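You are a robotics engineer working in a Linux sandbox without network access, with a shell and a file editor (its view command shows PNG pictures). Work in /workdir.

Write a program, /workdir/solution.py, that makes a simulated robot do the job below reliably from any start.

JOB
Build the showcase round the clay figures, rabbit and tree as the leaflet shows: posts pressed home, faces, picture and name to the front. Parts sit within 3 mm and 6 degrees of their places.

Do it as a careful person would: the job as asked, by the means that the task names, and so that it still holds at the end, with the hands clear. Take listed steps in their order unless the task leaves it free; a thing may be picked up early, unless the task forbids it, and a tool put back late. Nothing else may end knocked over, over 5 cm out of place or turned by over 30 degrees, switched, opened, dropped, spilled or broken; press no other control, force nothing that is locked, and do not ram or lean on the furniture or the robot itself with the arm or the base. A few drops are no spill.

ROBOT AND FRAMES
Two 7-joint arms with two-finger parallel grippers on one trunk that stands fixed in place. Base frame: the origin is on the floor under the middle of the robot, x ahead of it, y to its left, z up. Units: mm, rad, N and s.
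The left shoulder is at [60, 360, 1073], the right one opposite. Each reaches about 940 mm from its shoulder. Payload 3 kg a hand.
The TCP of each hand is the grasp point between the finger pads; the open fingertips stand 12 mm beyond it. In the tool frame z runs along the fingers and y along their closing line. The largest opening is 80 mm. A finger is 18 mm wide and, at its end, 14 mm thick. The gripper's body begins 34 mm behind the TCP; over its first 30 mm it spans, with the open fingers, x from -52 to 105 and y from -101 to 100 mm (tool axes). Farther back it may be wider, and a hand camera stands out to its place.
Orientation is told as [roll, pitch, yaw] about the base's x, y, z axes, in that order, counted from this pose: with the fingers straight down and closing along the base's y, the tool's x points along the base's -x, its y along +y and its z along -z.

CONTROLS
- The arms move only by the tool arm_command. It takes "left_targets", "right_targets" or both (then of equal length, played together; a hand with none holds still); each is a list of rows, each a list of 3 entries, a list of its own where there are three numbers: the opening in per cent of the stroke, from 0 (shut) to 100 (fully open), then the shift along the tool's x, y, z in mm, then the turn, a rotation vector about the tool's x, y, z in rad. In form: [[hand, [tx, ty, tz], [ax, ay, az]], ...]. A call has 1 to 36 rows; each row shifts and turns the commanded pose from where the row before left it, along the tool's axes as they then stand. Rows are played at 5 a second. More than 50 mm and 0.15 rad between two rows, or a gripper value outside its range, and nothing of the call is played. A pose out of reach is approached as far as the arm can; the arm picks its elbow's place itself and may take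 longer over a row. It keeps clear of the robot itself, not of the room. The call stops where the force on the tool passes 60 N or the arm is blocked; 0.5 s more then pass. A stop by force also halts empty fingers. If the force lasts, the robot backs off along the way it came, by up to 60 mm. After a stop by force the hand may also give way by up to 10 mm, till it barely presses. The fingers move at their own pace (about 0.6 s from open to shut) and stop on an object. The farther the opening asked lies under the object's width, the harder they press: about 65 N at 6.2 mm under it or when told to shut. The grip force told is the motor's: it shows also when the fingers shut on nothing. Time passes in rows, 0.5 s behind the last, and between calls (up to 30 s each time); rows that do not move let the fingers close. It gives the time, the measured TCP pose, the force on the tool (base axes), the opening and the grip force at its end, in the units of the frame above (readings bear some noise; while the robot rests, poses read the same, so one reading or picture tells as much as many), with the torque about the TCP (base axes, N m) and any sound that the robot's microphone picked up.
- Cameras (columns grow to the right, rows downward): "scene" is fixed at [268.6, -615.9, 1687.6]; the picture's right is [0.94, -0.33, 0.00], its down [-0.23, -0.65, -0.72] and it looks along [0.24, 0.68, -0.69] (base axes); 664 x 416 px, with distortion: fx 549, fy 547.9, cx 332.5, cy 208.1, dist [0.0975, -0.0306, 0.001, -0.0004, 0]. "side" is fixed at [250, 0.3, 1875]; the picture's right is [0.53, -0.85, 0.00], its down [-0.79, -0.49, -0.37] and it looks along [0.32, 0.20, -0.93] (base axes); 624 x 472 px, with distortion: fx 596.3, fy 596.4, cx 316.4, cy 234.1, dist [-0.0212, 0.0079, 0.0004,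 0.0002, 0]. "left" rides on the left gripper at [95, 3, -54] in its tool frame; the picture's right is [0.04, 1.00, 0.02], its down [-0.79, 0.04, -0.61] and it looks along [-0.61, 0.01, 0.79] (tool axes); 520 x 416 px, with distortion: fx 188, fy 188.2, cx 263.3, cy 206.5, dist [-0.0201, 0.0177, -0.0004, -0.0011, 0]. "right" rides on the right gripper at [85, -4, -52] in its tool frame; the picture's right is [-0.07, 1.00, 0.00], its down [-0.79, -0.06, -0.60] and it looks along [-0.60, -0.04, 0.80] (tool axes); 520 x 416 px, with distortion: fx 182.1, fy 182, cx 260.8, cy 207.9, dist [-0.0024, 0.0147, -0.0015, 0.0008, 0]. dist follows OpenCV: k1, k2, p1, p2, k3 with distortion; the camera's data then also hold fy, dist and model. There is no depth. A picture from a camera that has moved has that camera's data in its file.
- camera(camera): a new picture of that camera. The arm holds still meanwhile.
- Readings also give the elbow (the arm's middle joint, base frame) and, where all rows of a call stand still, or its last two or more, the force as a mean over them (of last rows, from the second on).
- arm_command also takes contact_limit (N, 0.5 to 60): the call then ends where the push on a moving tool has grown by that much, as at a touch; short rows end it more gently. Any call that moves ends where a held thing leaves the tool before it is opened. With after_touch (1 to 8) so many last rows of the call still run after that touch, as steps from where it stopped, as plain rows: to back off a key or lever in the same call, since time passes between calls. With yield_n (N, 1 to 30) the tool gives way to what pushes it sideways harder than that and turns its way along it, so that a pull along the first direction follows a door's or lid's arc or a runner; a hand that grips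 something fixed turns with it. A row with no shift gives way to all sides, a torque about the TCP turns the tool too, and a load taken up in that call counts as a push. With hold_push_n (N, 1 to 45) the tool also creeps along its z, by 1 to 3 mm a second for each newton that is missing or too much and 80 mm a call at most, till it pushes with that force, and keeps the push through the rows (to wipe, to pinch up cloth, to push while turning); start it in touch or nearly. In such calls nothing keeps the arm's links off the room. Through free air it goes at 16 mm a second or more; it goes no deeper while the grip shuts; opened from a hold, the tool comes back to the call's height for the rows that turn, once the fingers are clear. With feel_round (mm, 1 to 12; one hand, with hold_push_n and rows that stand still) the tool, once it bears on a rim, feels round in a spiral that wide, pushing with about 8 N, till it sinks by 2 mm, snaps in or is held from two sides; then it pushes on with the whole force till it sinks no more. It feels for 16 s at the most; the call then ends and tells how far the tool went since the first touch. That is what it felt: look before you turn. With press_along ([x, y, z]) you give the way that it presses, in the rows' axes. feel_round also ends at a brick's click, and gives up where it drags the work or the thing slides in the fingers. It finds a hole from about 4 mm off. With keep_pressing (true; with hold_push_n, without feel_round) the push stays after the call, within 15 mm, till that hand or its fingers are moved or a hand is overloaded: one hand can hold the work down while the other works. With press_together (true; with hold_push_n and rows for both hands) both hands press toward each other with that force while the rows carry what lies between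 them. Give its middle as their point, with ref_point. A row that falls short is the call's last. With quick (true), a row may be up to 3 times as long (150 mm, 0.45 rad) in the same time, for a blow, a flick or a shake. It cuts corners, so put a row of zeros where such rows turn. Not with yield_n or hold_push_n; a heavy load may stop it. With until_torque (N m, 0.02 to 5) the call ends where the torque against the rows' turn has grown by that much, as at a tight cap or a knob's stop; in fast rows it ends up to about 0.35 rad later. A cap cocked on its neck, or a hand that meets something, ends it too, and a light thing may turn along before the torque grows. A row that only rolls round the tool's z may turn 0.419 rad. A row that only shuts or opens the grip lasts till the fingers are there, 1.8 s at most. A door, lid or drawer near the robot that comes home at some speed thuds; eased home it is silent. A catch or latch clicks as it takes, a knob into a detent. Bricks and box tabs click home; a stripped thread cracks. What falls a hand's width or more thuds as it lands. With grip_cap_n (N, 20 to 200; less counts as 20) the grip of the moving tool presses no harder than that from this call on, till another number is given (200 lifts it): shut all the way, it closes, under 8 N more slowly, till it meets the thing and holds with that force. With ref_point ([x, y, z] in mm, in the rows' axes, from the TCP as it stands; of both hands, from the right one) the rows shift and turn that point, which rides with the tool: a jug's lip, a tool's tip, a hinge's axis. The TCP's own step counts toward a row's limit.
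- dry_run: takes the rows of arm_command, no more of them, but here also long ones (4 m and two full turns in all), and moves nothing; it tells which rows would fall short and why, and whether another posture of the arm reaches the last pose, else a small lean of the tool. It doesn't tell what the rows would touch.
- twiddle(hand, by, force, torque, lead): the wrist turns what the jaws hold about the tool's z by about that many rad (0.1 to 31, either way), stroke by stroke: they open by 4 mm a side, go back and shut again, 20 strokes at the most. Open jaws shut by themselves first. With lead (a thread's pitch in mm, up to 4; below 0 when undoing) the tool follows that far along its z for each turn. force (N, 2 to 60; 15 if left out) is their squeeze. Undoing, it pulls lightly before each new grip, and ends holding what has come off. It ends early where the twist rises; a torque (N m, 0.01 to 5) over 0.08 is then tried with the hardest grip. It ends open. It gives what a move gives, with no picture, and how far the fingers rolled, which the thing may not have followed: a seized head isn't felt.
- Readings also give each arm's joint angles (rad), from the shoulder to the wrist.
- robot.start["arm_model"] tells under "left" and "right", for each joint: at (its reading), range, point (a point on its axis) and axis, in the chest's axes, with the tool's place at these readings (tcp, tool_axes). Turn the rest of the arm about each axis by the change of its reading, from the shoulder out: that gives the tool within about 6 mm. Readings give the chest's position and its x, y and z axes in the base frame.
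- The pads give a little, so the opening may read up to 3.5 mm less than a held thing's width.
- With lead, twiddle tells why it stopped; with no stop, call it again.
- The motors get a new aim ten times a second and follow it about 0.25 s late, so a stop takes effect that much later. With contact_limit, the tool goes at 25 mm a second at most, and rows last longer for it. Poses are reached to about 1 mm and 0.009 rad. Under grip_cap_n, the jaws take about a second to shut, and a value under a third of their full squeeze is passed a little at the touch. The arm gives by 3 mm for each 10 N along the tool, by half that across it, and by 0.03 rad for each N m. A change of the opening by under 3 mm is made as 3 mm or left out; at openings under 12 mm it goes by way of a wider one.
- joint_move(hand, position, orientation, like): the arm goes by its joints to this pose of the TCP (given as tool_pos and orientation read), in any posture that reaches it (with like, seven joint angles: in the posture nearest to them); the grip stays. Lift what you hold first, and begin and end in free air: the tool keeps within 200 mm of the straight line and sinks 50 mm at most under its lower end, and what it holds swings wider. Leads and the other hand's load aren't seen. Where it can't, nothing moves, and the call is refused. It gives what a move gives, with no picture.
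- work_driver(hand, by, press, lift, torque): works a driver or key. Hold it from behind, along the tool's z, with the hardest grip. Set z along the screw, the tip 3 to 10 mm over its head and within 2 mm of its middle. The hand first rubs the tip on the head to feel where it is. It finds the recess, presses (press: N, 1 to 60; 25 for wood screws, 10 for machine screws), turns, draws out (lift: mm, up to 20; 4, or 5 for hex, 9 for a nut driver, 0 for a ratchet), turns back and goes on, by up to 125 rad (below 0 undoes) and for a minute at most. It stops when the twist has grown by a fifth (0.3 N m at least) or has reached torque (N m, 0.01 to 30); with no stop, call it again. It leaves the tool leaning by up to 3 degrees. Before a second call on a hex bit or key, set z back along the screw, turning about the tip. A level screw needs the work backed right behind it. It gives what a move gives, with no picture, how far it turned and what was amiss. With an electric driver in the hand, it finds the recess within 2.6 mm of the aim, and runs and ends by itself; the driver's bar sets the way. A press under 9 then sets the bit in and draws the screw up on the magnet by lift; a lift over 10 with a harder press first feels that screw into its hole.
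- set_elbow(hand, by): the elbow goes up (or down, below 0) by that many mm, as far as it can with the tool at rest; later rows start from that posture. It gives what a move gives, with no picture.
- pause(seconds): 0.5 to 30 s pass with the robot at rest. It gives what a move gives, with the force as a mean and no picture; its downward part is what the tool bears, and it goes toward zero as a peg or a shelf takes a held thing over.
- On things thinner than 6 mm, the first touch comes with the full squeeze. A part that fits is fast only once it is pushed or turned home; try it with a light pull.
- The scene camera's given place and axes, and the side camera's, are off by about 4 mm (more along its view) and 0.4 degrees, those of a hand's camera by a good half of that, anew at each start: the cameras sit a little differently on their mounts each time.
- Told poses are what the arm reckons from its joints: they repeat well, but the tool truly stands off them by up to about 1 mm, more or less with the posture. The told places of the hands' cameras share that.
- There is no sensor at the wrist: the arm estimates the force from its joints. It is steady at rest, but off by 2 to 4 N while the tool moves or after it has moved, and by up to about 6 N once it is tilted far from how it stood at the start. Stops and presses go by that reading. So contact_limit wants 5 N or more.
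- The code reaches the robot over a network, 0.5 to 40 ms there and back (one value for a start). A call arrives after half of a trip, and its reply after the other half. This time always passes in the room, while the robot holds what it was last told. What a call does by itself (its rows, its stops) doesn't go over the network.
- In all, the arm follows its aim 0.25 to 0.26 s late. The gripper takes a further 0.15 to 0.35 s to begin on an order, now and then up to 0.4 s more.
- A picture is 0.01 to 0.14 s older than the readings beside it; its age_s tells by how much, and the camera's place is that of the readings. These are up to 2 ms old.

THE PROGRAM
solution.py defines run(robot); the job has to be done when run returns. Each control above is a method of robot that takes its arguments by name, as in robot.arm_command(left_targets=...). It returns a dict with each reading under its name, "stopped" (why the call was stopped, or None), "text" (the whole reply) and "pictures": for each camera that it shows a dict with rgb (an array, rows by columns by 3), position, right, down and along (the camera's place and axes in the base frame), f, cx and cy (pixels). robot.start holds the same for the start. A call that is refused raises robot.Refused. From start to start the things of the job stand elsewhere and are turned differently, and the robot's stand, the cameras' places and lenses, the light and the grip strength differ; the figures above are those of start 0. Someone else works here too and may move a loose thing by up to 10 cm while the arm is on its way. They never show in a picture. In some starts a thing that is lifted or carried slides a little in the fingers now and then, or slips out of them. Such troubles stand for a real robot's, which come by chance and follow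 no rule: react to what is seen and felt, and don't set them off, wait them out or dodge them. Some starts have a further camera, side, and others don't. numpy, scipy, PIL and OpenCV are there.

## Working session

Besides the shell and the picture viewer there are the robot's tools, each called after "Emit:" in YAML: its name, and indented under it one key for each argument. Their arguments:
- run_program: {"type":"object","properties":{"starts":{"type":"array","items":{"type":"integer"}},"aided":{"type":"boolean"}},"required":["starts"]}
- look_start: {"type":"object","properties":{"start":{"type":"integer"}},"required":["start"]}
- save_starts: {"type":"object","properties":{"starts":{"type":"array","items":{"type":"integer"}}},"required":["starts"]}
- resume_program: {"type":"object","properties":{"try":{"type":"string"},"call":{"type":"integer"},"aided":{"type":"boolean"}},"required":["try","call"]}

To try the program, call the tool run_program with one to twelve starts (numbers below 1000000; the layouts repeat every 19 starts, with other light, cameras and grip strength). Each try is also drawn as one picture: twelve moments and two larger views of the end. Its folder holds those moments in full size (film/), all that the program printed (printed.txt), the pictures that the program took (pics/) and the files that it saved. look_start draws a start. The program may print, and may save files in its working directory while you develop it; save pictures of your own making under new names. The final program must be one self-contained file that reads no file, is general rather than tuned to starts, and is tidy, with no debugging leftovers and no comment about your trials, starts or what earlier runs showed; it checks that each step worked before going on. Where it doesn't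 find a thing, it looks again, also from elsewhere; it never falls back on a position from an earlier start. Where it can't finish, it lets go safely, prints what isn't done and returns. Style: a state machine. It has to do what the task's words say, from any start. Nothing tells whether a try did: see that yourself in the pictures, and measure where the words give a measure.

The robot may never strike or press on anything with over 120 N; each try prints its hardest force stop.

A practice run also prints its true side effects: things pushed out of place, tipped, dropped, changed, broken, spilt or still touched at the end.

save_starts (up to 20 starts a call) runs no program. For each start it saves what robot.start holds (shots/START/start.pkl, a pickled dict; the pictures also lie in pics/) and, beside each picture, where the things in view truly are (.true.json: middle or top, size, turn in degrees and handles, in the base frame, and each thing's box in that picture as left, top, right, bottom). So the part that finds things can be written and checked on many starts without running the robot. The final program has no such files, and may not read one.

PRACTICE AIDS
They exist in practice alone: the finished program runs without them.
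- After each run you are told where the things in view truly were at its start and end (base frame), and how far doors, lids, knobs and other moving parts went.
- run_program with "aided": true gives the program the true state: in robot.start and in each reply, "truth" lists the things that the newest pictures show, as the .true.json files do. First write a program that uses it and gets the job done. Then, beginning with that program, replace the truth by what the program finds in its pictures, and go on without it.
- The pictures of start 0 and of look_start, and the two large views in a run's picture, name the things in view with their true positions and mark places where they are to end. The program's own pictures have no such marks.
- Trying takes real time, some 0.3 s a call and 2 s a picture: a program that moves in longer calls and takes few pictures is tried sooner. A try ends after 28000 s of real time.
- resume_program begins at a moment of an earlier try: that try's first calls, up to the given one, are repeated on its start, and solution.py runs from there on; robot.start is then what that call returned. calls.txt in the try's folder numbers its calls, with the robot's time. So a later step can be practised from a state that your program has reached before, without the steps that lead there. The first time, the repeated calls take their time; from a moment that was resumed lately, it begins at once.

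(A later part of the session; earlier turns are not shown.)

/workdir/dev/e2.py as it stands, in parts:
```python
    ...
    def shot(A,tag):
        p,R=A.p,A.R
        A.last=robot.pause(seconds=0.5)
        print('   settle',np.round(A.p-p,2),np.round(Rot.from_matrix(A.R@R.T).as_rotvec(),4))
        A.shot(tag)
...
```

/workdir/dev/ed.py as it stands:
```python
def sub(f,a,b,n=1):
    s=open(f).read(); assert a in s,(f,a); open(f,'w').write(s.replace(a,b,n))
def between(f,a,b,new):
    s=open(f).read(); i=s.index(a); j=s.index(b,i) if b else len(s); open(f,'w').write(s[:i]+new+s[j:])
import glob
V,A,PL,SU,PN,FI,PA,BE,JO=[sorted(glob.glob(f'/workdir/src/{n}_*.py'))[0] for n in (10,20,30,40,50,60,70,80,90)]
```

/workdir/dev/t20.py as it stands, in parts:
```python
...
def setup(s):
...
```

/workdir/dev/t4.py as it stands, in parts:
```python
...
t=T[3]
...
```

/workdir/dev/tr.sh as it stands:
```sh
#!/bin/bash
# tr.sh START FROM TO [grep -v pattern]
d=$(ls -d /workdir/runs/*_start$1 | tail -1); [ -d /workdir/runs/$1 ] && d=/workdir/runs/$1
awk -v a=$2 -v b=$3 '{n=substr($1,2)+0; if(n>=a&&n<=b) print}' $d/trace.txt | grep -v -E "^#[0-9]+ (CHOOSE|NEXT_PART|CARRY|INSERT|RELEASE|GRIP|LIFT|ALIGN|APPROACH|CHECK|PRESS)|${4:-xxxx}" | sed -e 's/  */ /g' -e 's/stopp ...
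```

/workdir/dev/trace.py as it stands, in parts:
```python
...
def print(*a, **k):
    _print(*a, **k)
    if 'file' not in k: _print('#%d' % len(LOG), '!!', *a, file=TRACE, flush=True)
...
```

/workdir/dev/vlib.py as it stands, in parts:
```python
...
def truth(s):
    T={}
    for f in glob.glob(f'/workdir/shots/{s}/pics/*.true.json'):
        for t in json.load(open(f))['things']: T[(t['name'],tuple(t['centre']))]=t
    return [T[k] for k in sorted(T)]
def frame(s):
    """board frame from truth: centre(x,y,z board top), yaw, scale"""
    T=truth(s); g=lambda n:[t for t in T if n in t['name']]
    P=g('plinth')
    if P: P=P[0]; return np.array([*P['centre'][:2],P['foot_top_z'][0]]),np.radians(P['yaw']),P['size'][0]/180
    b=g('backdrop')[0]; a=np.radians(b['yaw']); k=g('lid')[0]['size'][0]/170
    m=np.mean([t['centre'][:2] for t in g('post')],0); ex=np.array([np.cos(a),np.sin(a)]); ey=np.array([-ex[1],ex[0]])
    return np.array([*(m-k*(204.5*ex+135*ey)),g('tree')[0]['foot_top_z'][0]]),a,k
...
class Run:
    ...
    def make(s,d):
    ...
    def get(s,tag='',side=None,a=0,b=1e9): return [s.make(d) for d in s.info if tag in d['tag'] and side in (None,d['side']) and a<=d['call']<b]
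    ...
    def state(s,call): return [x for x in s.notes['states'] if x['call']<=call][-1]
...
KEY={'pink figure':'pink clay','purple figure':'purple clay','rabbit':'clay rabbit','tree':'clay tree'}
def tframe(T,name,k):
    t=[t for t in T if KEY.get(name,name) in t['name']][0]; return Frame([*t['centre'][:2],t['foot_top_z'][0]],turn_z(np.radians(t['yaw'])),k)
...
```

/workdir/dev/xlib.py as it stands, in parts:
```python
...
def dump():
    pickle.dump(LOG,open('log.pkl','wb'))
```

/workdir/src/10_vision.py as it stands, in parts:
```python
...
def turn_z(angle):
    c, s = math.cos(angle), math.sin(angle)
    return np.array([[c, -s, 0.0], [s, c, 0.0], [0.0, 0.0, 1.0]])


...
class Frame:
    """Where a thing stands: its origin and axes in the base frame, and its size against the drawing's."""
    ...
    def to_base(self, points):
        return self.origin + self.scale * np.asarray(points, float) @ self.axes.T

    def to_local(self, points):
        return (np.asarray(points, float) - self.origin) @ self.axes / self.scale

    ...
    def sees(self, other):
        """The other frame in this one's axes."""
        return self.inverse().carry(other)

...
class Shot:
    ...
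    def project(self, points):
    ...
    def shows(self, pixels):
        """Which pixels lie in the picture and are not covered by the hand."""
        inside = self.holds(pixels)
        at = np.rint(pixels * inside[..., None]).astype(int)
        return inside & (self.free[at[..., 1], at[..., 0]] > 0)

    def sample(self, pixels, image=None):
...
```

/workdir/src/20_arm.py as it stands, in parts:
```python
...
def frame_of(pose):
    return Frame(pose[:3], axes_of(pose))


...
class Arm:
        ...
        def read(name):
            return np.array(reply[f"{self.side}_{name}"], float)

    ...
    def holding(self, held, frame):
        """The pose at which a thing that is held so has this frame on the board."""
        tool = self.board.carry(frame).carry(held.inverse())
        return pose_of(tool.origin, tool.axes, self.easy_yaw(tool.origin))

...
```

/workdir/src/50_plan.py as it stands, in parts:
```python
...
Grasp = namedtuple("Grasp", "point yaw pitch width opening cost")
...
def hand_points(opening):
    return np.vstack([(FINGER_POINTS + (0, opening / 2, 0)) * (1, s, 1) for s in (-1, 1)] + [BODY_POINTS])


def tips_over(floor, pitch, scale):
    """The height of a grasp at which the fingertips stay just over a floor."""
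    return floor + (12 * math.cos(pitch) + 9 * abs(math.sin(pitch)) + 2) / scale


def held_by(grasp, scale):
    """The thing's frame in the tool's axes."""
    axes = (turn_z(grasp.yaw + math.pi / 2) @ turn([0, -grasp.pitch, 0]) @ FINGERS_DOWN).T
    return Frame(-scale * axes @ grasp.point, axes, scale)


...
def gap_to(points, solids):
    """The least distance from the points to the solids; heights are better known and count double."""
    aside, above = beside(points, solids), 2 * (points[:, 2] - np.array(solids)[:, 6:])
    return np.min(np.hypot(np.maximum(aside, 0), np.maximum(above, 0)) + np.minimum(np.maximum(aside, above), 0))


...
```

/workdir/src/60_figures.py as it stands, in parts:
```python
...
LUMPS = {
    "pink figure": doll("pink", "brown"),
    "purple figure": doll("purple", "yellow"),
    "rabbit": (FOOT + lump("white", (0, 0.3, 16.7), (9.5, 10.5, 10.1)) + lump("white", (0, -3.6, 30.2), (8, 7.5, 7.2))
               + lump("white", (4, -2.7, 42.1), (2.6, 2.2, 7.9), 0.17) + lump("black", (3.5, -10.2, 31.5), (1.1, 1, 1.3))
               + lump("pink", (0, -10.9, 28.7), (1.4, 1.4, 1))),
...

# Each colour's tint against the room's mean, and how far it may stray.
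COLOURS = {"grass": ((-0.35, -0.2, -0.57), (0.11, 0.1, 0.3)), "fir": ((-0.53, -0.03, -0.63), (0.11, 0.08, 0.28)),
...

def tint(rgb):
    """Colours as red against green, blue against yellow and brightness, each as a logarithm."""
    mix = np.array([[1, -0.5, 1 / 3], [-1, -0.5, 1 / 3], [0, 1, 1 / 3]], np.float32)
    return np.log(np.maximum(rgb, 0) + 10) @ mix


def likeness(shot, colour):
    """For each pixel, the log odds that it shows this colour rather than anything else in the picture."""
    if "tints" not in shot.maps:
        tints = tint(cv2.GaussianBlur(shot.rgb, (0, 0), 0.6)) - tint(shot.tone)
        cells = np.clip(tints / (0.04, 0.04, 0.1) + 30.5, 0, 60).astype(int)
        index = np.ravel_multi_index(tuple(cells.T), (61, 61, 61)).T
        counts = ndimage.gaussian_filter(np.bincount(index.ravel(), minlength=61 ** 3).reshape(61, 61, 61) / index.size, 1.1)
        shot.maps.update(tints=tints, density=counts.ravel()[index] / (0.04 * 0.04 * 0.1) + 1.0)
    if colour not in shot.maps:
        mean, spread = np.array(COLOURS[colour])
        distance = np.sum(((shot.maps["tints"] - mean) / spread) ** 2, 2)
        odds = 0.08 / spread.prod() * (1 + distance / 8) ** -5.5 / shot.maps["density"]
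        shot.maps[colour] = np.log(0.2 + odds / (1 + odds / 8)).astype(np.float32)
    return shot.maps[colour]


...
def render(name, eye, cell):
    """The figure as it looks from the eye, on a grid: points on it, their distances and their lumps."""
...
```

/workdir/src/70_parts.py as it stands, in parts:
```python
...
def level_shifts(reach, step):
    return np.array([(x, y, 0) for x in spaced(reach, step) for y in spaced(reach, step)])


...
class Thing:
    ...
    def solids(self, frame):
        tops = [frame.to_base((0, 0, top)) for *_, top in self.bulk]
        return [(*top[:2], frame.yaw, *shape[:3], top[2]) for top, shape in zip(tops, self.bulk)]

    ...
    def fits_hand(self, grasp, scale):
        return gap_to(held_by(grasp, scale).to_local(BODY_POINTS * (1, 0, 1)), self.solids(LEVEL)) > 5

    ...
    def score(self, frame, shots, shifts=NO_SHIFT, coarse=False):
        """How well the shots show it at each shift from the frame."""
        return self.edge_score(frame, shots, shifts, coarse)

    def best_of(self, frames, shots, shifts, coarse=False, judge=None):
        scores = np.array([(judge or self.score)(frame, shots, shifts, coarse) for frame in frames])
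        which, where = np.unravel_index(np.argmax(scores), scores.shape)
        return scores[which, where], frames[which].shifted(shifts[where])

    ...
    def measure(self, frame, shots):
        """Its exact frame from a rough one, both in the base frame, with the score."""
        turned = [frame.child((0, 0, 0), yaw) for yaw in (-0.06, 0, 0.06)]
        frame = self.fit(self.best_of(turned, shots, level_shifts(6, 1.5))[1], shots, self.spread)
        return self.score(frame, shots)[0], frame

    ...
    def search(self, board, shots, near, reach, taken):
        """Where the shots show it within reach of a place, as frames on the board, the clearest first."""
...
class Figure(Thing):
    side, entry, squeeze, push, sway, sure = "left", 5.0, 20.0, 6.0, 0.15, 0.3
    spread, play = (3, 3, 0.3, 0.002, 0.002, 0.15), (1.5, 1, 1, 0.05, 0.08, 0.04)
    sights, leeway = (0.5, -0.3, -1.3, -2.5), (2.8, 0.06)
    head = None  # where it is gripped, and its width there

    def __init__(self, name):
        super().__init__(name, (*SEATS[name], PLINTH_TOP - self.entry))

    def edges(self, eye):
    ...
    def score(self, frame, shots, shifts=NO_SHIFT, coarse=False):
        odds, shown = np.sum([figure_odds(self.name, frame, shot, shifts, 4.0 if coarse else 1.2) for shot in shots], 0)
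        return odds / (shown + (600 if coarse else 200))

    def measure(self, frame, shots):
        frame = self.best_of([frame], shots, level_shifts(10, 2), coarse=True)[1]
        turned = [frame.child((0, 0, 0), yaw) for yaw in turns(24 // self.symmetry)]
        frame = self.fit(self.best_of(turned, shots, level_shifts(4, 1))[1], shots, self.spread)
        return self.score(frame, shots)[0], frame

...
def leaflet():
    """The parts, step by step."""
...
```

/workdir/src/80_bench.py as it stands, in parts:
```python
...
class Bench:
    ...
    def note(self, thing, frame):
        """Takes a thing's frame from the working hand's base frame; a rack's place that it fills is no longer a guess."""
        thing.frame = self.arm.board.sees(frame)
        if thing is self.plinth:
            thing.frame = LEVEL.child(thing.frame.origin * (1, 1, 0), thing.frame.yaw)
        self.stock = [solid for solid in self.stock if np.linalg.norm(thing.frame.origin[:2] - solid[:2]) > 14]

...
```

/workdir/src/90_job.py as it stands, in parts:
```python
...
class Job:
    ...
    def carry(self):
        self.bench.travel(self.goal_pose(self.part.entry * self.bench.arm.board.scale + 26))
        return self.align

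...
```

View /workdir/v/a.png

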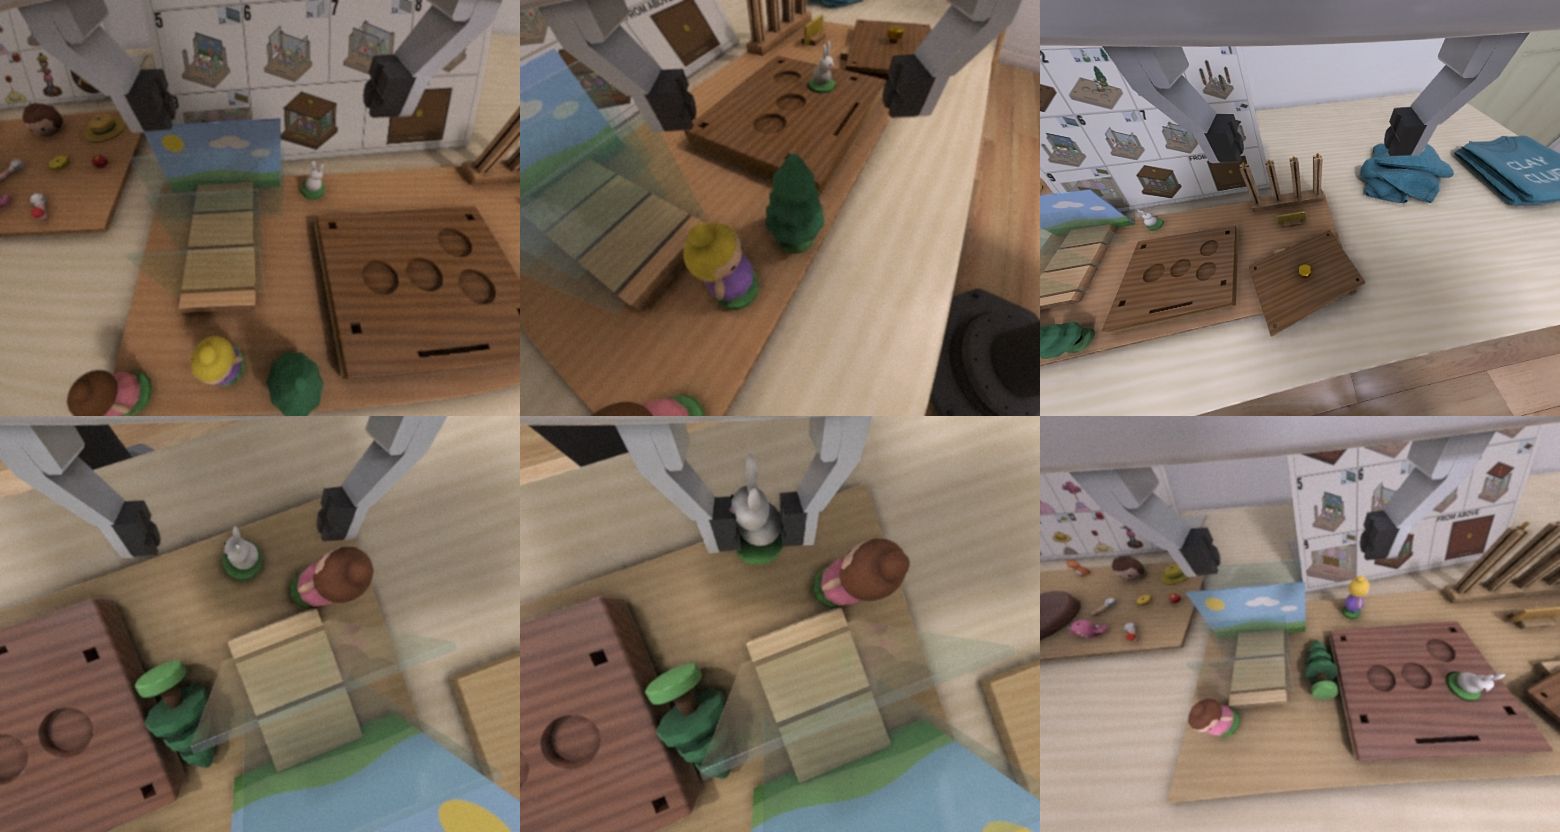

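```bash
cd /workdir && export OMP_NUM_THREADS=1; cat > dev/t21.py <<'EOF'
# tints of the figures' colours in the logged shots, with truth
exec(open('/workdir/dev/vlib.py').read())
import os
out=[]
for run in sorted(os.listdir('runs')):
    if run[:3] not in sys.argv[1:] : continue
    R=Run(run); end=[x['call'] for x in R.notes['states'] if x['part']==4][:1] or [1e9]
    for d in R.info:
        if d['call']>=end[0]: break
        sh=R.make(d); k=R.info[-1]['board'][2]; t=tint(cv2.GaussianBlur(sh.rgb,(0,0),.6)); rec=dict(run=run,call=d['call'],side=d['side'],tag=d['tag'],tone=tint(sh.tone),mean=tint(sh.rgb.mean((0,1))),cols={})
        h=sh.opening/2; P=np.array([(10,s*(h+y),z) for s in (-1,1) for y,z in ((19,-27),(18,-24),(20,-30))]); rec['finger']=np.median(sh.sample(sh.project(sh.tool.to_base(P)),t),0)
        if 'look_at_load' not in d['tag']:
          for name in KEY:
            if not [x for x in sh.truth if KEY[name] in x['name'] and x['tilt']<3]: continue
            f=tframe(sh.truth,name,k); pts,_,which=render(name,f.to_local(sh.place),1.5); cols=np.array([p[0] for p in LUMPS[name]]+['-'])[which]
            for c in set(cols.ravel())-{'-'}:
                m=ndimage.binary_erosion(cols==c); px=sh.project(f.to_base(pts[m])); px=px[sh.shows(px)]
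                if len(px)>8: rec['cols'][name,c]=np.median(sh.sample(px,t),0)
        out.append(rec)
pickle.dump(out,open('dev/tints_%s.pkl'%sys.argv[1],'wb'))
EOF
python dev/t21.py 015; cat > /tmp/a.py <<'EOF'
import pickle,numpy as np
np.set_printoptions(precision=2,suppress=True,linewidth=200)
D=pickle.load(open('/workdir/dev/tints_015.pkl','rb'))
f=lambda v:'%3.0f %3.0f %3.0f'%tuple(100*v)
for run in sorted({d['run'] for d in D}):
  for side in ('left','right'):
    L=[d for d in D if d['run']==run and d['side']==side]; o='%s %s tone %s mean-t %s fing-t %s'%(run[9:],side[0],f(L[0]['tone']),f(np.mean([d['mean']-d['tone'] for d in L],0)),f(np.median([d['finger']-d['tone'] for d in L],0)))
    for c in ('fir','white','yellow'):
        v=np.array([x-d['tone'] for d in L for (n,cc),x in d['cols'].items() if cc==c]); o+=' |%s %s'%(c[0],f(np.median(v,0)))
    print(o)
EOF
python /tmp/a.py; grep -h " held " runs/015*/trace.txt | sed -e 's/\[/ /g; s/\]/ /g' | awk '{for(i=1;i<=NF;i++) if($i=="shift"){m=sqrt($(i+1)^2+$(i+2)^2+$(i+3)^2); t=sqrt($(i+5)^2+$(i+6)^2+$(i+7)^2); if(m>3||t>5) print}}' | sed 's/  */ /g' | cut -c1-170
```

```text
0 l tone   6 -16 499 mean-t   2  -4 -10 fing-t  -8  14  17 |f -55   4 -59 |w  -4   7  32 |y   3 -76 -34
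0 r tone  13 -19 486 mean-t   2  -3  -8 fing-t  -6  13   8 |f -51   8 -68 |w   2 -42   4 |y   3 -66 -32
1 l tone  11 -21 487 mean-t   1  -2 -13 fing-t -10  17  -5 |f -54   5 -83 |w  -7  13  -2 |y  14 -62  -7
1 r tone   5 -21 486 mean-t   2  -3  -7 fing-t  -8  17   8 |f -49  11 -57 |w  -5  12  -1 |y  12 -58  -4
10 l tone  15 -18 496 mean-t   2  -3 -10 fing-t  -8  20   3 |f -57  -1 -81 |w  -7  16   8 |y   5 -73   4
10 r tone   2 -12 488 mean-t   2  -2 -12 fing-t  -8  16   4 |f -53  -7 -61 |w  -7  14  31 |y   5 -45  23
13 l tone  11 -16 486 mean-t   1  -1  -7 fing-t -10  20  15 |f -57  -5 -73 |w  -7  16   9 |y   8 -78 -10
13 r tone  10 -18 491 mean-t   3  -4 -11 fing-t  -7  19  10 |f -55  -3 -67 |w  -5  15   6 |y   9 -83 -24
14 l tone   5 -11 505 mean-t   0  -2  -2 fing-t  -7  15  14 |f -45  -6 -70 |w  -5  12  15 |y  11 -34  -9
14 r tone   5 -11 495 mean-t   1  -2  -8 fing-t  -6  16  11 |f -43   1 -74 |w  -5  12   3 |y   9 -36 -18
16 l tone   9 -15 500 mean-t   1  -2 -10 fing-t  -8  15   2 |f -62   0 -85 |w  -5  11  -9 |y   3 -50 -13
16 r tone   2  -7 491 mean-t   2  -4 -12 fing-t  -7  14  -0 |f -63   2 -66 |w  -1   5 -21 |y   4 -51 -20
17 l tone   4 -27 486 mean-t   2  -4 -11 fing-t  -5  19   6 |f -62  -0 -73 |w  -2  15  12 |y   1 -55  -6
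17 r tone   5 -19 487 mean-t   3  -3 -14 fing-t  -4  17  -2 |f -64  -3 -63 |w  -5  17  23 |y   3 -53  -3
2 l tone  11 -12 493 mean-t   0  -1  -1 fing-t  -8  14   1 |f -52   5 -59 |w  -6  11  13 |y   9 -70  -5
2 r tone  10 -16 501 mean-t   1  -2 -12 fing-t  -7  15   1 |f -52   7 -59 |w  -5  11   1 |y  11 -77 -28
3 l tone   8 -10 483 mean-t   2  -4 -13 fing-t  -9  13  -2 |f -51  -3 -72 |w  -6  10 -10 |y   5 -56 -12
#437 held lid s0.62 shift 0.41 0.21 3.72 turn -0.47 -0.48 0.22 (-1.4 13.0 151.5) y179.9 t0.8 | true (-0.7 12.1 150.6) y180 t1
#583 held name plate s0.55 shift 0.64 -0.02 1.39 turn -0.07 -5.78 0.05 (215.0 -45.6 47.3) y0.5 t5.8 | true (215.5 -46.7 47.8) y-0 t0
#607 held name plate s0.57 shift 0.59 -0.01 1.47 turn -0.09 -6.51 0.06 (214.7 -44.0 48.5) y-0.0 t6.5 | true (215.4 -45.7 48.8) y-1 t0
#458 held name plate s0.54 shift 0.29 -0.01 -3.07 turn -0.04 -7.83 0.02 (197.7 57.5 38.3) y175.9 t7.8 | true (197.9 58.1 38.7) y176 t0
#232 held post s0.54 shift -0.01 0.01 -3.04 turn -0.07 -10.43 -0. (120.5 135.7 57.9) y-0.4 t10.4 | true (135.2 135.7 43.2) y180 t0
#234 held post s0.60 shift -0.77 -0. 3.18 turn -0. 11.2 0. (-59.7 60.3 55.0) y0.1 t11.4 | true (-68.1 60.5 44.1) y180 t11
#601 held name plate s0.52 shift 0.81 -0.05 0.69 turn 0.04 -7.2 -0.01 (216.0 -43.4 42.3) y0.0 t7.1 | true (215.7 -44.7 42.2) y-0 t2
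numpy/_core/fromnumeric.py:3860: RuntimeWarning: Mean of empty slice.
  return _methods._mean(a, axis=axis, dtype=dtype,
numpy/_core/_methods.py:144: RuntimeWarning: invalid value encountered in scalar divide
  ret = ret.dtype.type(ret / rcount)
Traceback (most recent call last):
  File "/tmp/a.py", line 9, in <module>
    v=np.array([x-d['tone'] for d in L for (n,cc),x in d['cols'].items() if cc==c]); o+=' |%s %s'%(c[0],f(np.median(v,0)))
                                                                                                        ~^^^^^^^^^^^^^^^^
  File "/tmp/a.py", line 4, in <lambda>
    f=lambda v:'%3.0f %3.0f %3.0f'%tuple(100*v)
                                   ~~~~~^^^^^^^
TypeError: 'numpy.float64' object is not iterable
```

```bash
cd /workdir && export OMP_NUM_THREADS=1; cat > /tmp/a.py <<'EOF'
import pickle,numpy as np
np.set_printoptions(precision=2,suppress=True,linewidth=200)
D=pickle.load(open('/workdir/dev/tints_015.pkl','rb'))
f=lambda v:'%3.0f %3.0f %3.0f'%tuple(100*v)
for run in ('015_start5','015_start8','015_start9'):
  for side in ('left','right'):
    L=[d for d in D if d['run']==run and d['side']==side]; o='%s %s tone %s mean-t %s fing-t %s'%(run[9:],side[0],f(L[0]['tone']),f(np.mean([d['mean']-d['tone'] for d in L],0)),f(np.median([d['finger']-d['tone'] for d in L],0)))
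    for c in ('fir','white','yellow'):
        v=np.array([x-d['tone'] for d in L for (n,cc),x in d['cols'].items() if cc==c])
        if len(v): o+=' |%s %s'%(c[0],f(np.median(v,0)))
    print(o)
for c in ('grass','fir','pink','purple','brown','yellow','white','skin','blue'):
    o=c
    for ref in ('tone','mean','finger'):
        v=np.array([x-d[ref] for d in D if d['side']=='left' and 'survey' not in d['tag'] for (n,cc),x in d['cols'].items() if cc==c]); m=np.median(v,0)
        o+=' | %s: %s sd %s'%(ref,f(m),f((np.percentile(v,90,0)-np.percentile(v,10,0))/2.56))
    v=np.array([x-d['tone'] for d in D if d['run']=='015_start8' and d['side']=='left' and 'survey' not in d['tag'] for (n,cc),x in d['cols'].items() if cc==c])
    print(o,' || s8',f(np.median(v,0)) if len(v) else '')
EOF
python /tmp/a.py
```

```text
5 l tone   7 -19 475 mean-t   1  -3  -6 fing-t  -6  11  29 |f -55   0 -56 |w  -4   6  15 |y  11 -53   8
5 r tone  16 -14 462 mean-t   5  -7 -19 fing-t  -7  12 -14 |f -62   1 -65 |w  -5   8   4 |y  13 -58  12
8 l tone  16 -24 484 mean-t   2  -3 -12 fing-t  -8  18 -10 |f -56  10 -79 |w  -7  13   5 |y   1 -78 -30
8 r tone   7  -7 495 mean-t   2  -3 -14 fing-t  -5  13 -14 |f -51   8 -62 |w  -4  10  22 |y   4 -71 -13
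9 l tone   5 -30 491 mean-t   4  -6  -7 fing-t  -5  18  42 |f -45  -7 -57 |w  -2  10  33 |y  12 -57  -9
9 r tone   5 -26 490 mean-t   4  -5 -14 fing-t  -2  13  35 |f -44   1 -85 |w   0   7 -26 |y  13 -53 -22
grass | tone: -40 -15 -61 sd   8   7  26 | mean: -41 -12 -56 sd   9   7  23 | finger: -32 -31 -72 sd   8   7  26  || s8 -49  -9 -60
fir | tone: -54  -1 -74 sd   7   6  19 | mean: -56   2 -68 sd   7   6  16 | finger: -46 -17 -85 sd   7   7  20  || s8 -56  10 -84
pink | tone:  37   9 -10 sd   5   7  22 | mean:  36  11  -6 sd   5   7  19 | finger:  44  -9 -21 sd   6   7  21  || s8  38   1 -12
purple | tone:  15  46 -22 sd   4   6  22 | mean:  13  49 -19 sd   4   6  20 | finger:  22  31 -35 sd   5   5  22  || s8  17  49 -37
brown | tone:  26 -24 -73 sd   6  13  21 | mean:  25 -22 -70 sd   6  12  17 | finger:  34 -40 -87 sd   7  13  22  || s8  25 -38 -81
yellow | tone:   7 -58 -10 sd   5  18  20 | mean:   7 -54  -6 sd   5  17  17 | finger:  15 -76 -23 sd   5  18  21  || s8   2 -79 -33
white | tone:  -6  12  10 sd   2   4  24 | mean:  -7  15  16 sd   3   5  23 | finger:   2  -4  -1 sd   1   3  21  || s8  -7  13   5
skin | tone:  10  -5   4 sd   3   6  21 | mean:   9  -2   9 sd   4   6  18 | finger:  18 -21  -6 sd   3   6  20  || s8   9 -10  -5
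blue | tone: -33  39 -70 sd  10  12  27 | mean: -34  43 -71 sd  10  14  25 | finger: -25  25 -79 sd   9  12  29  || s8 -35  56 -63
```

```bash
cd /workdir && export OMP_NUM_THREADS=1; cat > /tmp/a.py <<'EOF'
import sys; sys.argv=sys.argv[:1]
exec(open('/workdir/dev/t20.py').read())
for s in (9,10,2):
  b,steps,F,B=setup(s); k=B.scale
  for q in b.parts[:-1]: b.note(q,B.carry(F[q])); q.built=True
  p=b.parts[-1]; a=b.arms['right']; S=b.solids(p)
  for y in (0,-3,-5):
    o='%.2f y%d'%(k,y)
    for yaw,pi in ((0,.6),(0,.675),(0,.75),(0,.825),(0,.9),(1,-.9),(1,-1.05),(1,-1.2)):
      g=Grasp((0,y,tips_over(7.5,pi,k)),yaw*np.pi,pi,60*k,60*k+14,0); P=a.holding(held_by(g,k),p.home)
      H=hand_points(g.opening); pts=B.to_local(frame_of(P).to_base(H)); gaps=[gap_to(pts,[x]) for x in S]; i=np.argmin(gaps); j=np.argmin([gap_to(q[None],[S[i]]) for q in pts])
      o+=' | %.2f %d r%.1f top%d %s'%(pi,p.fits_hand(g,k),gaps[i]*k,S[i][6],H[j][::2].round().astype(int))
    print(o)
EOF
python /tmp/a.py | sed 's/  */ /g'; for s in 1 14; do n=$(grep "lid did not" runs/015_start$s/trace.txt | cut -d' ' -f1 | tr -d '#'); dev/tr.sh $s $((n-62)) $((n+45)) 'opening' | awk '/play/{c++; if(c>7&&c<25)next} !/play/{c=0} {print}' | cut -c1-135| head -30; echo; done; dev/tr.sh 3 255 285 'opening|play'
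```

```text
0.92 y0 | 0.60 1 r-7.3 top128 [-53 -45] | 0.68 1 r-3.5 top128 [-9 12] | 0.75 1 r-3.7 top128 [-9 12] | 0.82 1 r-3.9 top128 [-9 12] | 0.90 1 r-9.1 top-12 [104 -46] | -0.90 1 r-3.9 top128 [ 9 12] | -1.05 1 r-3.8 top128 [ 9 12] | -1.20 1 r-3.4 top128 [ 9 12]
0.92 y-3 | 0.60 1 r-4.5 top128 [-53 -45] | 0.68 1 r-0.7 top128 [-9 12] | 0.75 1 r-0.9 top128 [-9 12] | 0.82 1 r-1.1 top128 [-9 12] | 0.90 1 r-9.1 top-12 [104 -46] | -0.90 1 r-1.2 top128 [ 9 12] | -1.05 1 r-1.1 top128 [ 9 12] | -1.20 1 r-0.6 top128 [ 9 12]
0.92 y-5 | 0.60 1 r-2.7 top128 [-53 -45] | 0.68 1 r1.2 top128 [-9 12] | 0.75 1 r0.9 top128 [-9 12] | 0.82 1 r0.8 top128 [-9 12] | 0.90 1 r-9.1 top-12 [104 -46] | -0.90 1 r0.7 top128 [ 9 12] | -1.05 1 r0.8 top128 [ 9 12] | -1.20 1 r1.2 top128 [ 9 12]
1.00 y0 | 0.60 1 r-6.3 top128 [-53 -45] | 0.68 1 r-2.5 top128 [-9 12] | 0.75 1 r-2.8 top128 [-9 12] | 0.82 1 r-2.9 top128 [-9 12] | 0.90 1 r-5.1 top-12 [116 -60] | -0.90 1 r-3.0 top128 [ 9 12] | -1.05 1 r-2.9 top128 [ 9 12] | -1.20 1 r-2.4 top128 [ 9 12]
1.00 y-3 | 0.60 1 r-3.3 top128 [-53 -45] | 0.68 1 r0.5 top128 [-9 12] | 0.75 1 r0.2 top128 [-9 12] | 0.82 1 r0.1 top128 [-9 12] | 0.90 1 r-5.1 top-12 [116 -60] | -0.90 1 r0.0 top128 [ 9 12] | -1.05 1 r0.1 top128 [ 9 12] | -1.20 1 r0.6 top128 [ 9 12]
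1.00 y-5 | 0.60 1 r-1.3 top128 [-53 -45] | 0.68 1 r2.5 top128 [-9 12] | 0.75 1 r2.2 top128 [-9 12] | 0.82 1 r2.1 top128 [-9 12] | 0.90 1 r-3.9 top-12 [116 -60] | -0.90 1 r2.0 top128 [ 9 12] | -1.05 1 r2.1 top128 [ 9 12] | -1.20 1 r2.6 top128 [ 9 12]
1.03 y0 | 0.60 1 r-6.0 top128 [-53 -45] | 0.68 1 r-2.2 top128 [-9 12] | 0.75 1 r-2.4 top128 [-9 12] | 0.82 1 r-2.6 top128 [-9 12] | 0.90 1 r-3.2 top-12 [116 -60] | -0.90 1 r-2.7 top128 [ 9 12] | -1.05 1 r-2.6 top128 [ 9 12] | -1.20 1 r-2.1 top128 [ 9 12]
1.03 y-3 | 0.60 1 r-2.9 top128 [-53 -45] | 0.68 1 r0.9 top128 [-9 12] | 0.75 1 r0.7 top128 [-9 12] | 0.82 1 r0.5 top128 [-9 12] | 0.90 1 r-3.2 top-12 [116 -60] | -0.90 1 r0.4 top128 [ 9 12] | -1.05 1 r0.5 top128 [ 9 12] | -1.20 1 r1.0 top128 [ 9 12]
1.03 y-5 | 0.60 1 r-0.9 top128 [-53 -45] | 0.68 1 r2.9 top128 [-9 12] | 0.75 1 r2.7 top128 [-9 12] | 0.82 1 r2.6 top128 [-9 12] | 0.90 1 r-3.2 top-12 [116 -60] | -0.90 1 r2.5 top128 [ 9 12] | -1.05 1 r2.6 top128 [ 9 12] | -1.20 1 r3.0 top128 [ 9 12]
#417 FIND lid t=827
#422 search lid s0.70 (206.0 -52.8 9.3) y148.4 t0.3 cpu 5.0 | true (207.2 -52.3 9.6) y149 t0
#426 measure lid 2 s0.72 (206.0 -53.0 9.3) y148.4 t0.2 d0.2 | true (207.2 -52.3 9.6) y149 t0
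#426 plan right (0, 0, 22) yaw 0 pitch 0.00 goal (-1.3 12.7 122.0) y-180.0 t0.0 room [19.48 47.61] slack [334. 150.] twist [1.21 1.55]
#428 measure lid 1 s0.68 (206.3 -52.4 9.7) y148.5 t0.2 d0.8 | true (207.2 -52.3 9.6) y149 t0
#435 held lid s0.59 shift [ 1.44 0.11 -0.01] turn [-0.13 -0.08 -0.19] (206.7 -51.6 48.1) y148.6 t0.1 | true (207.1 -52.3 47.8) y149 t0
#437 held lid s0.62 shift [0.41 0.21 3.72] turn [-0.47 -0.48 0.22] (-1.4 13.0 151.5) y179.9 t0.8 | true (-0.7 12.1 150.6) y180 t1
#437 measure plinth 1 s0.35 (3.0 8.1 -0.1) y3.5 t0.0 d7.0 | true (0.1 3.4 -0.3) y-0 t0
#439 play 7.0 h12.90 [ 2.5 16.56 160.88] F [-0.6 -0.3 -0.5] g 21.1 
#440 play 7.0 h8.10 [ 2.33 16.26 156.18] F [ 0. -1.4 0.1] g 21.1 stop 6 
#441 play 7.0 h8.10 [ 2.31 16.45 156.18] F [ 0.1 -1.3 0.3] g 21.1 stop 4 
#443 play 7.0 h8.20 [ 3.8 16.28 156.28] F [ 0. -2.6 -0.5] g 21.1 stop 5 
#444 play 7.0 h8.20 [ 3.69 16.37 156.28] F [ 0. -2.4 -0.6] g 21.1 stop 3 
#446 play 7.0 h8.10 [ 1.73 17.58 156.18] F [ 0.7 -0.2 -1.1] g 21.1 stop 6 
#447 play 7.0 h8.10 [ 2.13 17.52 156.18] F [ 0.6 0.1 -0.9] g 21.1 stop 4 
#474 play 7.0 h8.00 [ 1.6 14.33 156.08] F [ 1.3 -1.3 -1.7] g 21.1 stop 4 
#476 play 7.0 h7.80 [ 3.82 14.81 155.88] F [ 1.6 -0.5 -1.2] g 21.1 stop 5 
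#477 play 7.0 h7.80 [ 3.72 14.9 155.88] F [ 1.9 -0.6 -1.3] g 21.1 stop 3 
#477 !! Setback: the lid did not go in
#477 RECOVER 
#480 play 7.0 h-100.00 [205.41 -54.01 50.34] F [ 2.2 0.9 -1.6] g 20.7 
#481 play 7.0 h-112.20 [205.06 -54.43 38.39] F [ 1. -1.4 1.6] g 20.7 stop 9 
#482 play 7.0 h-112.20 [205.15 -54.42 38.39] F [ 0.7 -1.7 2.8] g 20.7 stop 3 
#485 FIND lid t=937
#489 measure lid 2 s0.69 (204.8 -53.9 9.5) y148.5 t0.4 d1.5 | true (205.4 -54.4 9.6) y149 t0
#493 measure lid 2 s0.72 (204.7 -54.2 9.3) y148.5 t0.3 d0.4 | true (205.4 -54.4 9.6) y149 t0
#493 plan right (0, 0, 22) yaw 0 pitch 0.00 goal (2.4 18.1 122.0) y3.5 t0.0 room [15.82 47.61] slack [334. 149.] twist [ 1.21 -1.52]
#495 measure lid 1 s0.67 (205.0 -53.7 9.5) y148.6 t0.3 d0.7 | true (205.4 -54.4 9.6) y149 t0
#502 held lid s0.61 shift [ 0.92 -0.02 0.11] turn [ 0.04 0.01 -0.21] (205.1 -53.6 48.5) y148.7 t0.1 | true (205.3 -54.4 48.8) y149 t0
#504 held lid s0.56 shift [ 0.42 -0.03 -0.02] turn [-0.1 -0.25 -0.02] (3.1 18.1 155.9) y4.0 t0.5 | true (3.6 19.3 155.5) y4 t0

#468 FIND lid t=935
#473 search lid s0.64 (229.8 -31.9 9.3) y23.8 t0.2 cpu 4.8 | true (229.2 -32.5 9.3) y-157 t0
#477 measure lid 2 s0.67 (229.6 -32.2 9.0) y23.7 t0.1 d0.6 | true (229.2 -32.5 9.3) y-157 t0
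#477 plan right (0, 0, 22) yaw 0 pitch 0.00 goal (-0.3 9.6 122.0) y-179.9 t0.0 room [18.86 47.44] slack [389. 219.] twist [-0.85 1.55]
#479 measure lid 1 s0.64 (229.5 -32.7 9.3) y23.9 t0.2 d0.6 | true (229.2 -32.5 9.3) y-157 t0
#486 held lid s0.58 shift [ 1.24 0.03 -0.34] turn [-0.07 -0.44 -0.32] (229.8 -33.1 48.9) y24.2 t0.5 | true (229.2 -32.5 48.5) y-157 t0
#488 held lid s0.60 shift [ 0.33 0. -0.09] turn [ 0.1 -0.19 0.7 ] (-0.2 10.2 156.2) y179.0 t0.5 | true (-1.2 8.5 154.6) y-1 t1
#488 measure plinth 1 s0.35 (3.8 5.4 -0.0) y3.6 t0.0 d7.2 | true (-1.0 -0.6 -0.5) y0 t0
#490 play 7.0 h12.24 [ 3.75 13.94 155.31] F [ 2.5 -0.1 -2.4] g 20.9 
#491 play 7.0 h8.44 [ 3.15 13.89 151.58] F [ 2.4 -1.6 -0.9] g 20.9 stop 5 
#492 play 7.0 h8.44 [ 2.91 14.03 151.58] F [ 1.2 0.1 -0.6] g 20.9 stop 4 
#494 play 7.0 h8.54 [ 4.15 13.94 151.68] F [ 2.2 -0.4 -1.5] g 20.9 stop 6 
#495 play 7.0 h8.54 [ 4.25 13.96 151.68] F [ 0.8 -0.7 -0.4] g 20.9 stop 4 
#497 play 7.0 h8.44 [ 3.09 15.69 151.58] F [ 3.2 -0.3 -0.5] g 20.9 stop 5 
#498 play 7.0 h8.44 [ 3.5 15.7 151.58] F [ 1.4 -0.4 0.4] g 20.9 stop 3 
#525 play 7.0 h8.24 [ 3.05 11.93 151.38] F [2.4 0.2 0. ] g 20.5 stop 4 
#527 play 7.0 h8.34 [ 4.59 12.23 151.48] F [ 0.9 0.8 -1.7] g 20.5 stop 5 
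#528 play 7.0 h8.34 [ 4.47 12.3 151.48] F [ 1. 0.8 -0.7] g 20.5 stop 3 
#528 !! Setback: the lid did not go in
#528 RECOVER 
#531 play 7.0 h-99.96 [228.48 -29.96 45.11] F [ 0.8 -0.4 -1.3] g 20.9 
#532 play 7.0 h-110.86 [228.84 -30.17 34.41] F [ 0.2 -1.8 -1.3] g 20.9 stop 8 
#533 play 7.0 h-110.86 [228.93 -30.14 34.41] F [ 0.5 -2.3 -1.3] g 20.9 stop 3 
#535 play 7.0 h-110.66 [230.17 -30.23 34.6 ] F [ 2. -0.5 -0.3] g 20.9 stop 4 
#536 play 7.0 h-110.66 [230.26 -30.21 34.6 ] F [ 1.6 -0.4 -0.9] g 20.9 stop 3 
#538 play 7.0 h-110.86 [228.97 -29.52 34.41] F [ 1.3 -1.3 -0.6] g 20.9 stop 4 
#539 play 7.0 h-111.06 [228.9 -29.64 34.21] F [ 1.8 -0.5 -0.5] g 20.9 stop 3 
#566 play 7.0 h-111.46 [228.45 -33. 33.82] F [-0.4 -0.7 -0.7] g 20.9 stop 2 
#568 play 7.0 h-111.36 [230.04 -32.49 33.91] F [ 0.3 0. -0.5] g 20.9 stop 5 
#569 play 7.0 h-111.36 [230.28 -32.63 33.91] F [ 2.3 -1.9 0.3] g 20.9 stop 3 

#256 measure post 2 s0.66 (181.0 135.3 13.7) y-0.6 t0.2 d0.4 | true (181.1 134.9 4.2) y-180 t0
#260 measure post 2 s0.65 (180.8 135.3 13.6) y-0.9 t0.2 d0.3 | true (181.1 134.9 4.2) y-180 t0
#260 plan left (0, 0, 78) yaw 270 pitch 0.45 goal (-75.8 -39.2 22.0) y-0.2 t0.0 room [ 3.37 12.73] slack [ 27. 299.] twist [-0.14 -0.31]
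#263 measure post 1 s0.35 (186.3 129.5 13.5) y0.1 t0.1 d8.0 | true (182.7 135.8 3.6) y-180 t0
#263 !! Setback: the post has been moved
#263 RECOVER 
#266 FIND post t=551
#271 measure post 2 s0.65 (180.8 135.4 13.9) y-0.1 t0.2 d0.3 | true (181.1 134.9 4.2) y-180 t0
#275 measure post 2 s0.64 (180.8 135.4 13.6) y-1.1 t0.2 d0.3 | true (181.1 134.9 4.2) y-180 t0
#275 plan left (0, 0, 78) yaw 270 pitch 0.45 goal (-75.8 -39.2 22.0) y-0.2 t0.0 room [ 3.44 12.73] slack [ 27. 299.] twist [-0.14 -0.31]
#278 measure post 1 s0.34 (175.2 143.2 13.7) y-6.1 t0.7 d9.6 | true (182.7 135.8 3.6) y-180 t0
#278 !! Setback: the post has been moved
#278 RECOVER 
#281 FIND post t=586
```

```bash
cd /workdir && export OMP_NUM_THREADS=1; cat > /tmp/a.py <<'EOF'
import pickle,numpy as np
np.set_printoptions(precision=2,suppress=True,linewidth=200)
D=pickle.load(open('/workdir/dev/tints_015.pkl','rb'))
for c in ('grass','fir','pink','purple','brown','yellow','white','skin','blue'):
    v=np.array([x-d['tone'] for d in D if 'survey' not in d['tag'] for (n,cc),x in d['cols'].items() if cc==c]); m=np.median(v,0); u=m[:2]/np.linalg.norm(m[:2])
    q=np.c_[v[:,:2]@u,v[:,:2]@[-u[1],u[0]],v[:,2]]
    print(c,len(v),m,'sat',np.percentile(q[:,0],[3,16,50,84,97]),'hue',np.percentile(q[:,1],[3,16,50,84,97]),'br',np.percentile(q[:,2],[3,16,84,97]))
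EOF
python /tmp/a.py; cat > dev/t22.py <<'EOF'
# figure scores: true places against best false places
exec(open('/workdir/dev/vlib.py').read())
import os
if len(sys.argv)>2: exec(open(sys.argv[2]).read())
res={}
for run in sorted(os.listdir('runs')):
    if run[:3] not in sys.argv[1].split(',') : continue
    R=Run(run); end=([x['call'] for x in R.notes['states'] if x['part']==4][:1] or [110])[0]; I=[d for d in R.info if d['call']<end]
    ov=[d for d in I if 'overview' in d['tag']][:2]; S=[R.make(d) for d in ov]; B=S[0].board
    figs=sum(leaflet()[:2],[])
    T={p:tframe(S[0].truth+S[1].truth,p.name,B.scale) for p in figs}
    for p in figs:
        res.setdefault((p.name,'over'),[]).append(p.measure(T[p],S)[0])
        p.sure=-9; f=[p.score(B.carry(x),S)[0] for x in itertools.islice(p.search(B,S,(-170,20),165,[(*B.sees(T[p]).origin[:2],0,0,0,35,0)]),3) if np.linalg.norm(B.carry(x).origin-T[p].origin)>25]
        res.setdefault((p.name,'false'),[]).append(max(f,default=-1))
    G={}
    for d in I:
        if 'close_shots' in d['tag'] or 'approach' in d['tag']: G.setdefault(R.state(d['call'])['call'],[]).append(d)
    for c,ds in G.items():
        st=R.state(ds[0]['call']); p=figs[st['part']]; S=[R.make(d) for d in ds[:len(p.sights)]]; Tr=sum([x.truth for x in S],[])
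        if not [t for t in Tr if KEY[p.name] in t['name'] and t['tilt']<5]: continue
        res.setdefault((p.name,'hover' if len(S)==1 else 'close'),[]).append(p.best_of([tframe(Tr,p.name,B.scale)],S,level_shifts(1,1))[0])
for n in KEY:
    print(n[:6],' | '.join('%s %.2f %.2f %.2f'%(k,*np.percentile(res[n,k],[0,50,100])) for k in ('over','close','hover','false')))
EOF
cat > /tmp/v1.py <<'EOF'
COLOURS = {"grass": ((-0.4, -0.15, -0.6), (0.11, 0.08, 0.3)), "fir": ((-0.54, 0.0, -0.7), (0.11, 0.09, 0.28)),
           "pink": ((0.37, 0.07, -0.1), (0.09, 0.09, 0.3)), "purple": ((0.15, 0.45, -0.2), (0.12, 0.07, 0.3)),
           "brown": ((0.26, -0.24, -0.7), (0.11, 0.1, 0.25)), "yellow": ((0.07, -0.6, -0.08), (0.2, 0.07, 0.28)),
           "white": ((-0.06, 0.12, 0.12), (0.07, 0.04, 0.3)), "skin": ((0.11, -0.06, 0.02), (0.07, 0.08, 0.28)),
           "blue": ((-0.34, 0.4, -0.7), (0.16, 0.11, 0.3)), "black": ((0.0, 0.05, -0.9), (0.1, 0.1, 0.35))}
def likeness(shot, colour):
    if "tints" not in shot.maps:
        tints = tint(cv2.GaussianBlur(shot.rgb, (0, 0), 0.6)) - tint(shot.tone)
        cells = np.clip(tints / (0.04, 0.04, 0.1) + 30.5, 0, 60).astype(int)
        index = np.ravel_multi_index(tuple(cells.T), (61, 61, 61)).T
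        counts = ndimage.gaussian_filter(np.bincount(index.ravel(), minlength=61 ** 3).reshape(61, 61, 61) / index.size, 1.1)
        shot.maps.update(tints=tints, density=np.maximum(counts.ravel()[index] / (0.04 * 0.04 * 0.1) - 1.5, 1.0))
    if colour not in shot.maps:
        mean, spread = np.array(COLOURS[colour])
        distance = np.sum(((shot.maps["tints"] - mean) @ turn_z(math.atan2(mean[1], mean[0])) / spread) ** 2, 2)
        odds = 0.08 / spread.prod() * (1 + distance / 8) ** -5.5 / shot.maps["density"]
        shot.maps[colour] = np.log(0.2 + odds / (1 + odds / 8)).astype(np.float32)
    return shot.maps[colour]
EOF
(python dev/t22.py 015 > /tmp/p1 & python dev/t22.py 015 /tmp/v1.py > /tmp/p2; wait); cat /tmp/p1 /tmp/p2
```

```text
grass 1537 [-0.4  -0.15 -0.62] sat [-0.01  0.34  0.43  0.49  0.54] hue [-0.16 -0.06  0.01  0.08  0.19] br [-1.16 -0.94 -0.4  -0.27]
fir 385 [-0.54 -0.01 -0.74] sat [0.25 0.45 0.54 0.6  0.64] hue [-0.11 -0.06  0.    0.05  0.11] br [-1.05 -0.93 -0.53 -0.37]
pink 366 [ 0.37  0.09 -0.12] sat [0.06 0.32 0.37 0.43 0.47] hue [-0.13 -0.07  0.    0.09  0.13] br [-0.46 -0.36  0.11  0.31]
purple 359 [ 0.15  0.46 -0.24] sat [0.29 0.43 0.49 0.56 0.59] hue [-0.05 -0.02  0.01  0.06  0.13] br [-0.67 -0.51 -0.06  0.11]
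brown 395 [ 0.27 -0.24 -0.73] sat [0.18 0.24 0.35 0.44 0.52] hue [-0.14 -0.08 -0.02  0.11  0.12] br [-1.69 -1.02 -0.56 -0.43]
yellow 347 [ 0.08 -0.58 -0.12] sat [0.35 0.48 0.6  0.78 0.83] hue [-0.09 -0.06 -0.02  0.06  0.08] br [-0.49 -0.35  0.08  0.18]
white 443 [-0.05  0.12  0.1 ] sat [0.04 0.09 0.13 0.17 0.19] hue [-0.04 -0.02 -0.    0.01  0.02] br [-0.36 -0.16  0.32  0.5 ]
skin 447 [ 0.11 -0.05  0.02] sat [0.02 0.07 0.12 0.17 0.2 ] hue [-0.11 -0.05 -0.    0.06  0.1 ] br [-0.4  -0.22  0.22  0.41]
blue 165 [-0.34  0.4  -0.7 ] sat [0.27 0.39 0.53 0.64 0.68] hue [-0.13 -0.08  0.    0.06  0.38] br [-1.26 -1.   -0.43 -0.31]
pink f over 0.55 0.96 1.33 | close 0.30 0.94 1.29 | hover 0.42 0.87 1.16 | false -1.00 -1.00 0.11
purple over 0.58 1.07 1.24 | close 0.40 0.89 1.22 | hover 0.13 0.70 1.12 | false -1.00 -1.00 -1.00
rabbit over 0.45 0.71 1.08 | close 0.53 0.85 1.14 | hover 0.20 0.70 0.83 | false -1.00 -1.00 0.10
tree over 0.55 1.17 1.39 | close 0.15 1.05 1.30 | hover 0.60 0.87 1.12 | false -1.00 -1.00 -1.00
pink f over 0.65 1.06 1.39 | close 0.59 1.17 1.38 | hover 0.81 1.02 1.34 | false -1.00 -1.00 0.32
purple over 0.71 1.11 1.26 | close 0.68 1.05 1.25 | hover 0.42 1.01 1.25 | false -1.00 -1.00 0.00
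rabbit over 0.61 0.78 1.19 | close 0.59 1.08 1.35 | hover 0.25 0.84 1.16 | false -1.00 0.04 0.21
tree over 1.06 1.36 1.53 | close 0.75 1.38 1.50 | hover 0.90 1.20 1.30 | false -1.00 -1.00 -1.00
```

```bash
cd /workdir && export OMP_NUM_THREADS=1; cat > /tmp/e.py <<'EOF'
exec(open('/workdir/dev/ed.py').read())
v=open('/tmp/v1.py').read()
between(FI,"# Each colour's tint","def tint(","# Each colour's tint against the room's mean, and how far its saturation, hue and brightness may stray.\n"+v[:v.index('def likeness')]+"\n\n")
sub(FI,"density=counts.ravel()[index] / (0.04 * 0.04 * 0.1) + 1.0)","density=np.maximum(counts.ravel()[index] / (0.04 * 0.04 * 0.1) - 1.5, 1.0))")
sub(FI,'''((shot.maps["tints"] - mean) / spread) ** 2''','''((shot.maps["tints"] - mean) @ turn_z(math.atan2(mean[1], mean[0])) / spread) ** 2''')
sub(PA,'"left", 5.0, 20.0, 6.0, 0.15, 0.3','"left", 5.0, 20.0, 6.0, 0.15, 0.35')
EOF
python /tmp/e.py; cat > /tmp/a.py <<'EOF'
exec(open('/workdir/dev/vlib.py').read())
import os
rows={}
def add(s,B,T):
    for t in T:
        if 'leaflet' in t['name'] and 'showcase' in t['name']:
            c=(np.array(t['centre'])-B.origin)@B.axes; rows[s%19,s]='k%.2f c %s size %s yaw %.0f foot y(mm) %.0f = %.0f z %.0f'%(B.scale,c.round(),t['size'],t['yaw']-np.degrees(B.yaw),c[1]-t['size'][1]/2,(c[1]-t['size'][1]/2)/B.scale,t['foot_top_z'][0]-B.origin[2])
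for s in map(int,os.listdir('shots')):
    c,a,k=frame(s); add(s,Frame(c,turn_z(a),k),truth(s))
for run in os.listdir('runs'):
    if run[:3]=='015':
        R=Run(run); B=Frame(*R.info[-1]['board'])
        for n,k,r in R.log: add(int(run[9:]),B,r.get('truth') or [])
seen=set()
for k in sorted(rows):
    if k[0] not in seen: print(k,rows[k])
    seen.add(k[0])
EOF
python /tmp/a.py
```

```text
(0, 0) k1.01 c [ 18. 309. 121.] size [420.0, 193.0, 265.0] yaw -3 foot y(mm) 213 = 211 z -12
(1, 1) k1.02 c [ 52. 281. 120.] size [420.0, 193.0, 265.0] yaw -0 foot y(mm) 184 = 180 z -13
(2, 2) k1.03 c [ 75. 311. 121.] size [420.0, 193.0, 265.0] yaw 7 foot y(mm) 215 = 209 z -12
(3, 3) k1.00 c [-11. 300. 120.] size [420.0, 193.0, 265.0] yaw 6 foot y(mm) 204 = 205 z -12
(5, 5) k1.02 c [-54. 312. 120.] size [420.0, 193.0, 265.0] yaw 4 foot y(mm) 216 = 212 z -13
(8, 8) k0.96 c [-53. 282. 122.] size [420.0, 193.0, 265.0] yaw 2 foot y(mm) 186 = 194 z -12
(9, 9) k0.92 c [ 44. 309. 121.] size [420.0, 193.0, 265.0] yaw -7 foot y(mm) 213 = 231 z -12
(10, 10) k1.00 c [-57. 280. 122.] size [420.0, 193.0, 265.0] yaw -3 foot y(mm) 184 = 184 z -11
(13, 13) k0.93 c [ 69. 282. 122.] size [420.0, 193.0, 265.0] yaw -0 foot y(mm) 185 = 198 z -11
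(14, 14) k1.02 c [ -8. 299. 119.] size [420.0, 193.0, 265.0] yaw 2 foot y(mm) 203 = 199 z -12
(16, 16) k1.02 c [  1. 309. 121.] size [420.0, 193.0, 265.0] yaw 4 foot y(mm) 213 = 208 z -12
(17, 17) k1.00 c [-73. 307. 121.] size [420.0, 193.0, 265.0] yaw 2 foot y(mm) 210 = 211 z -12
```

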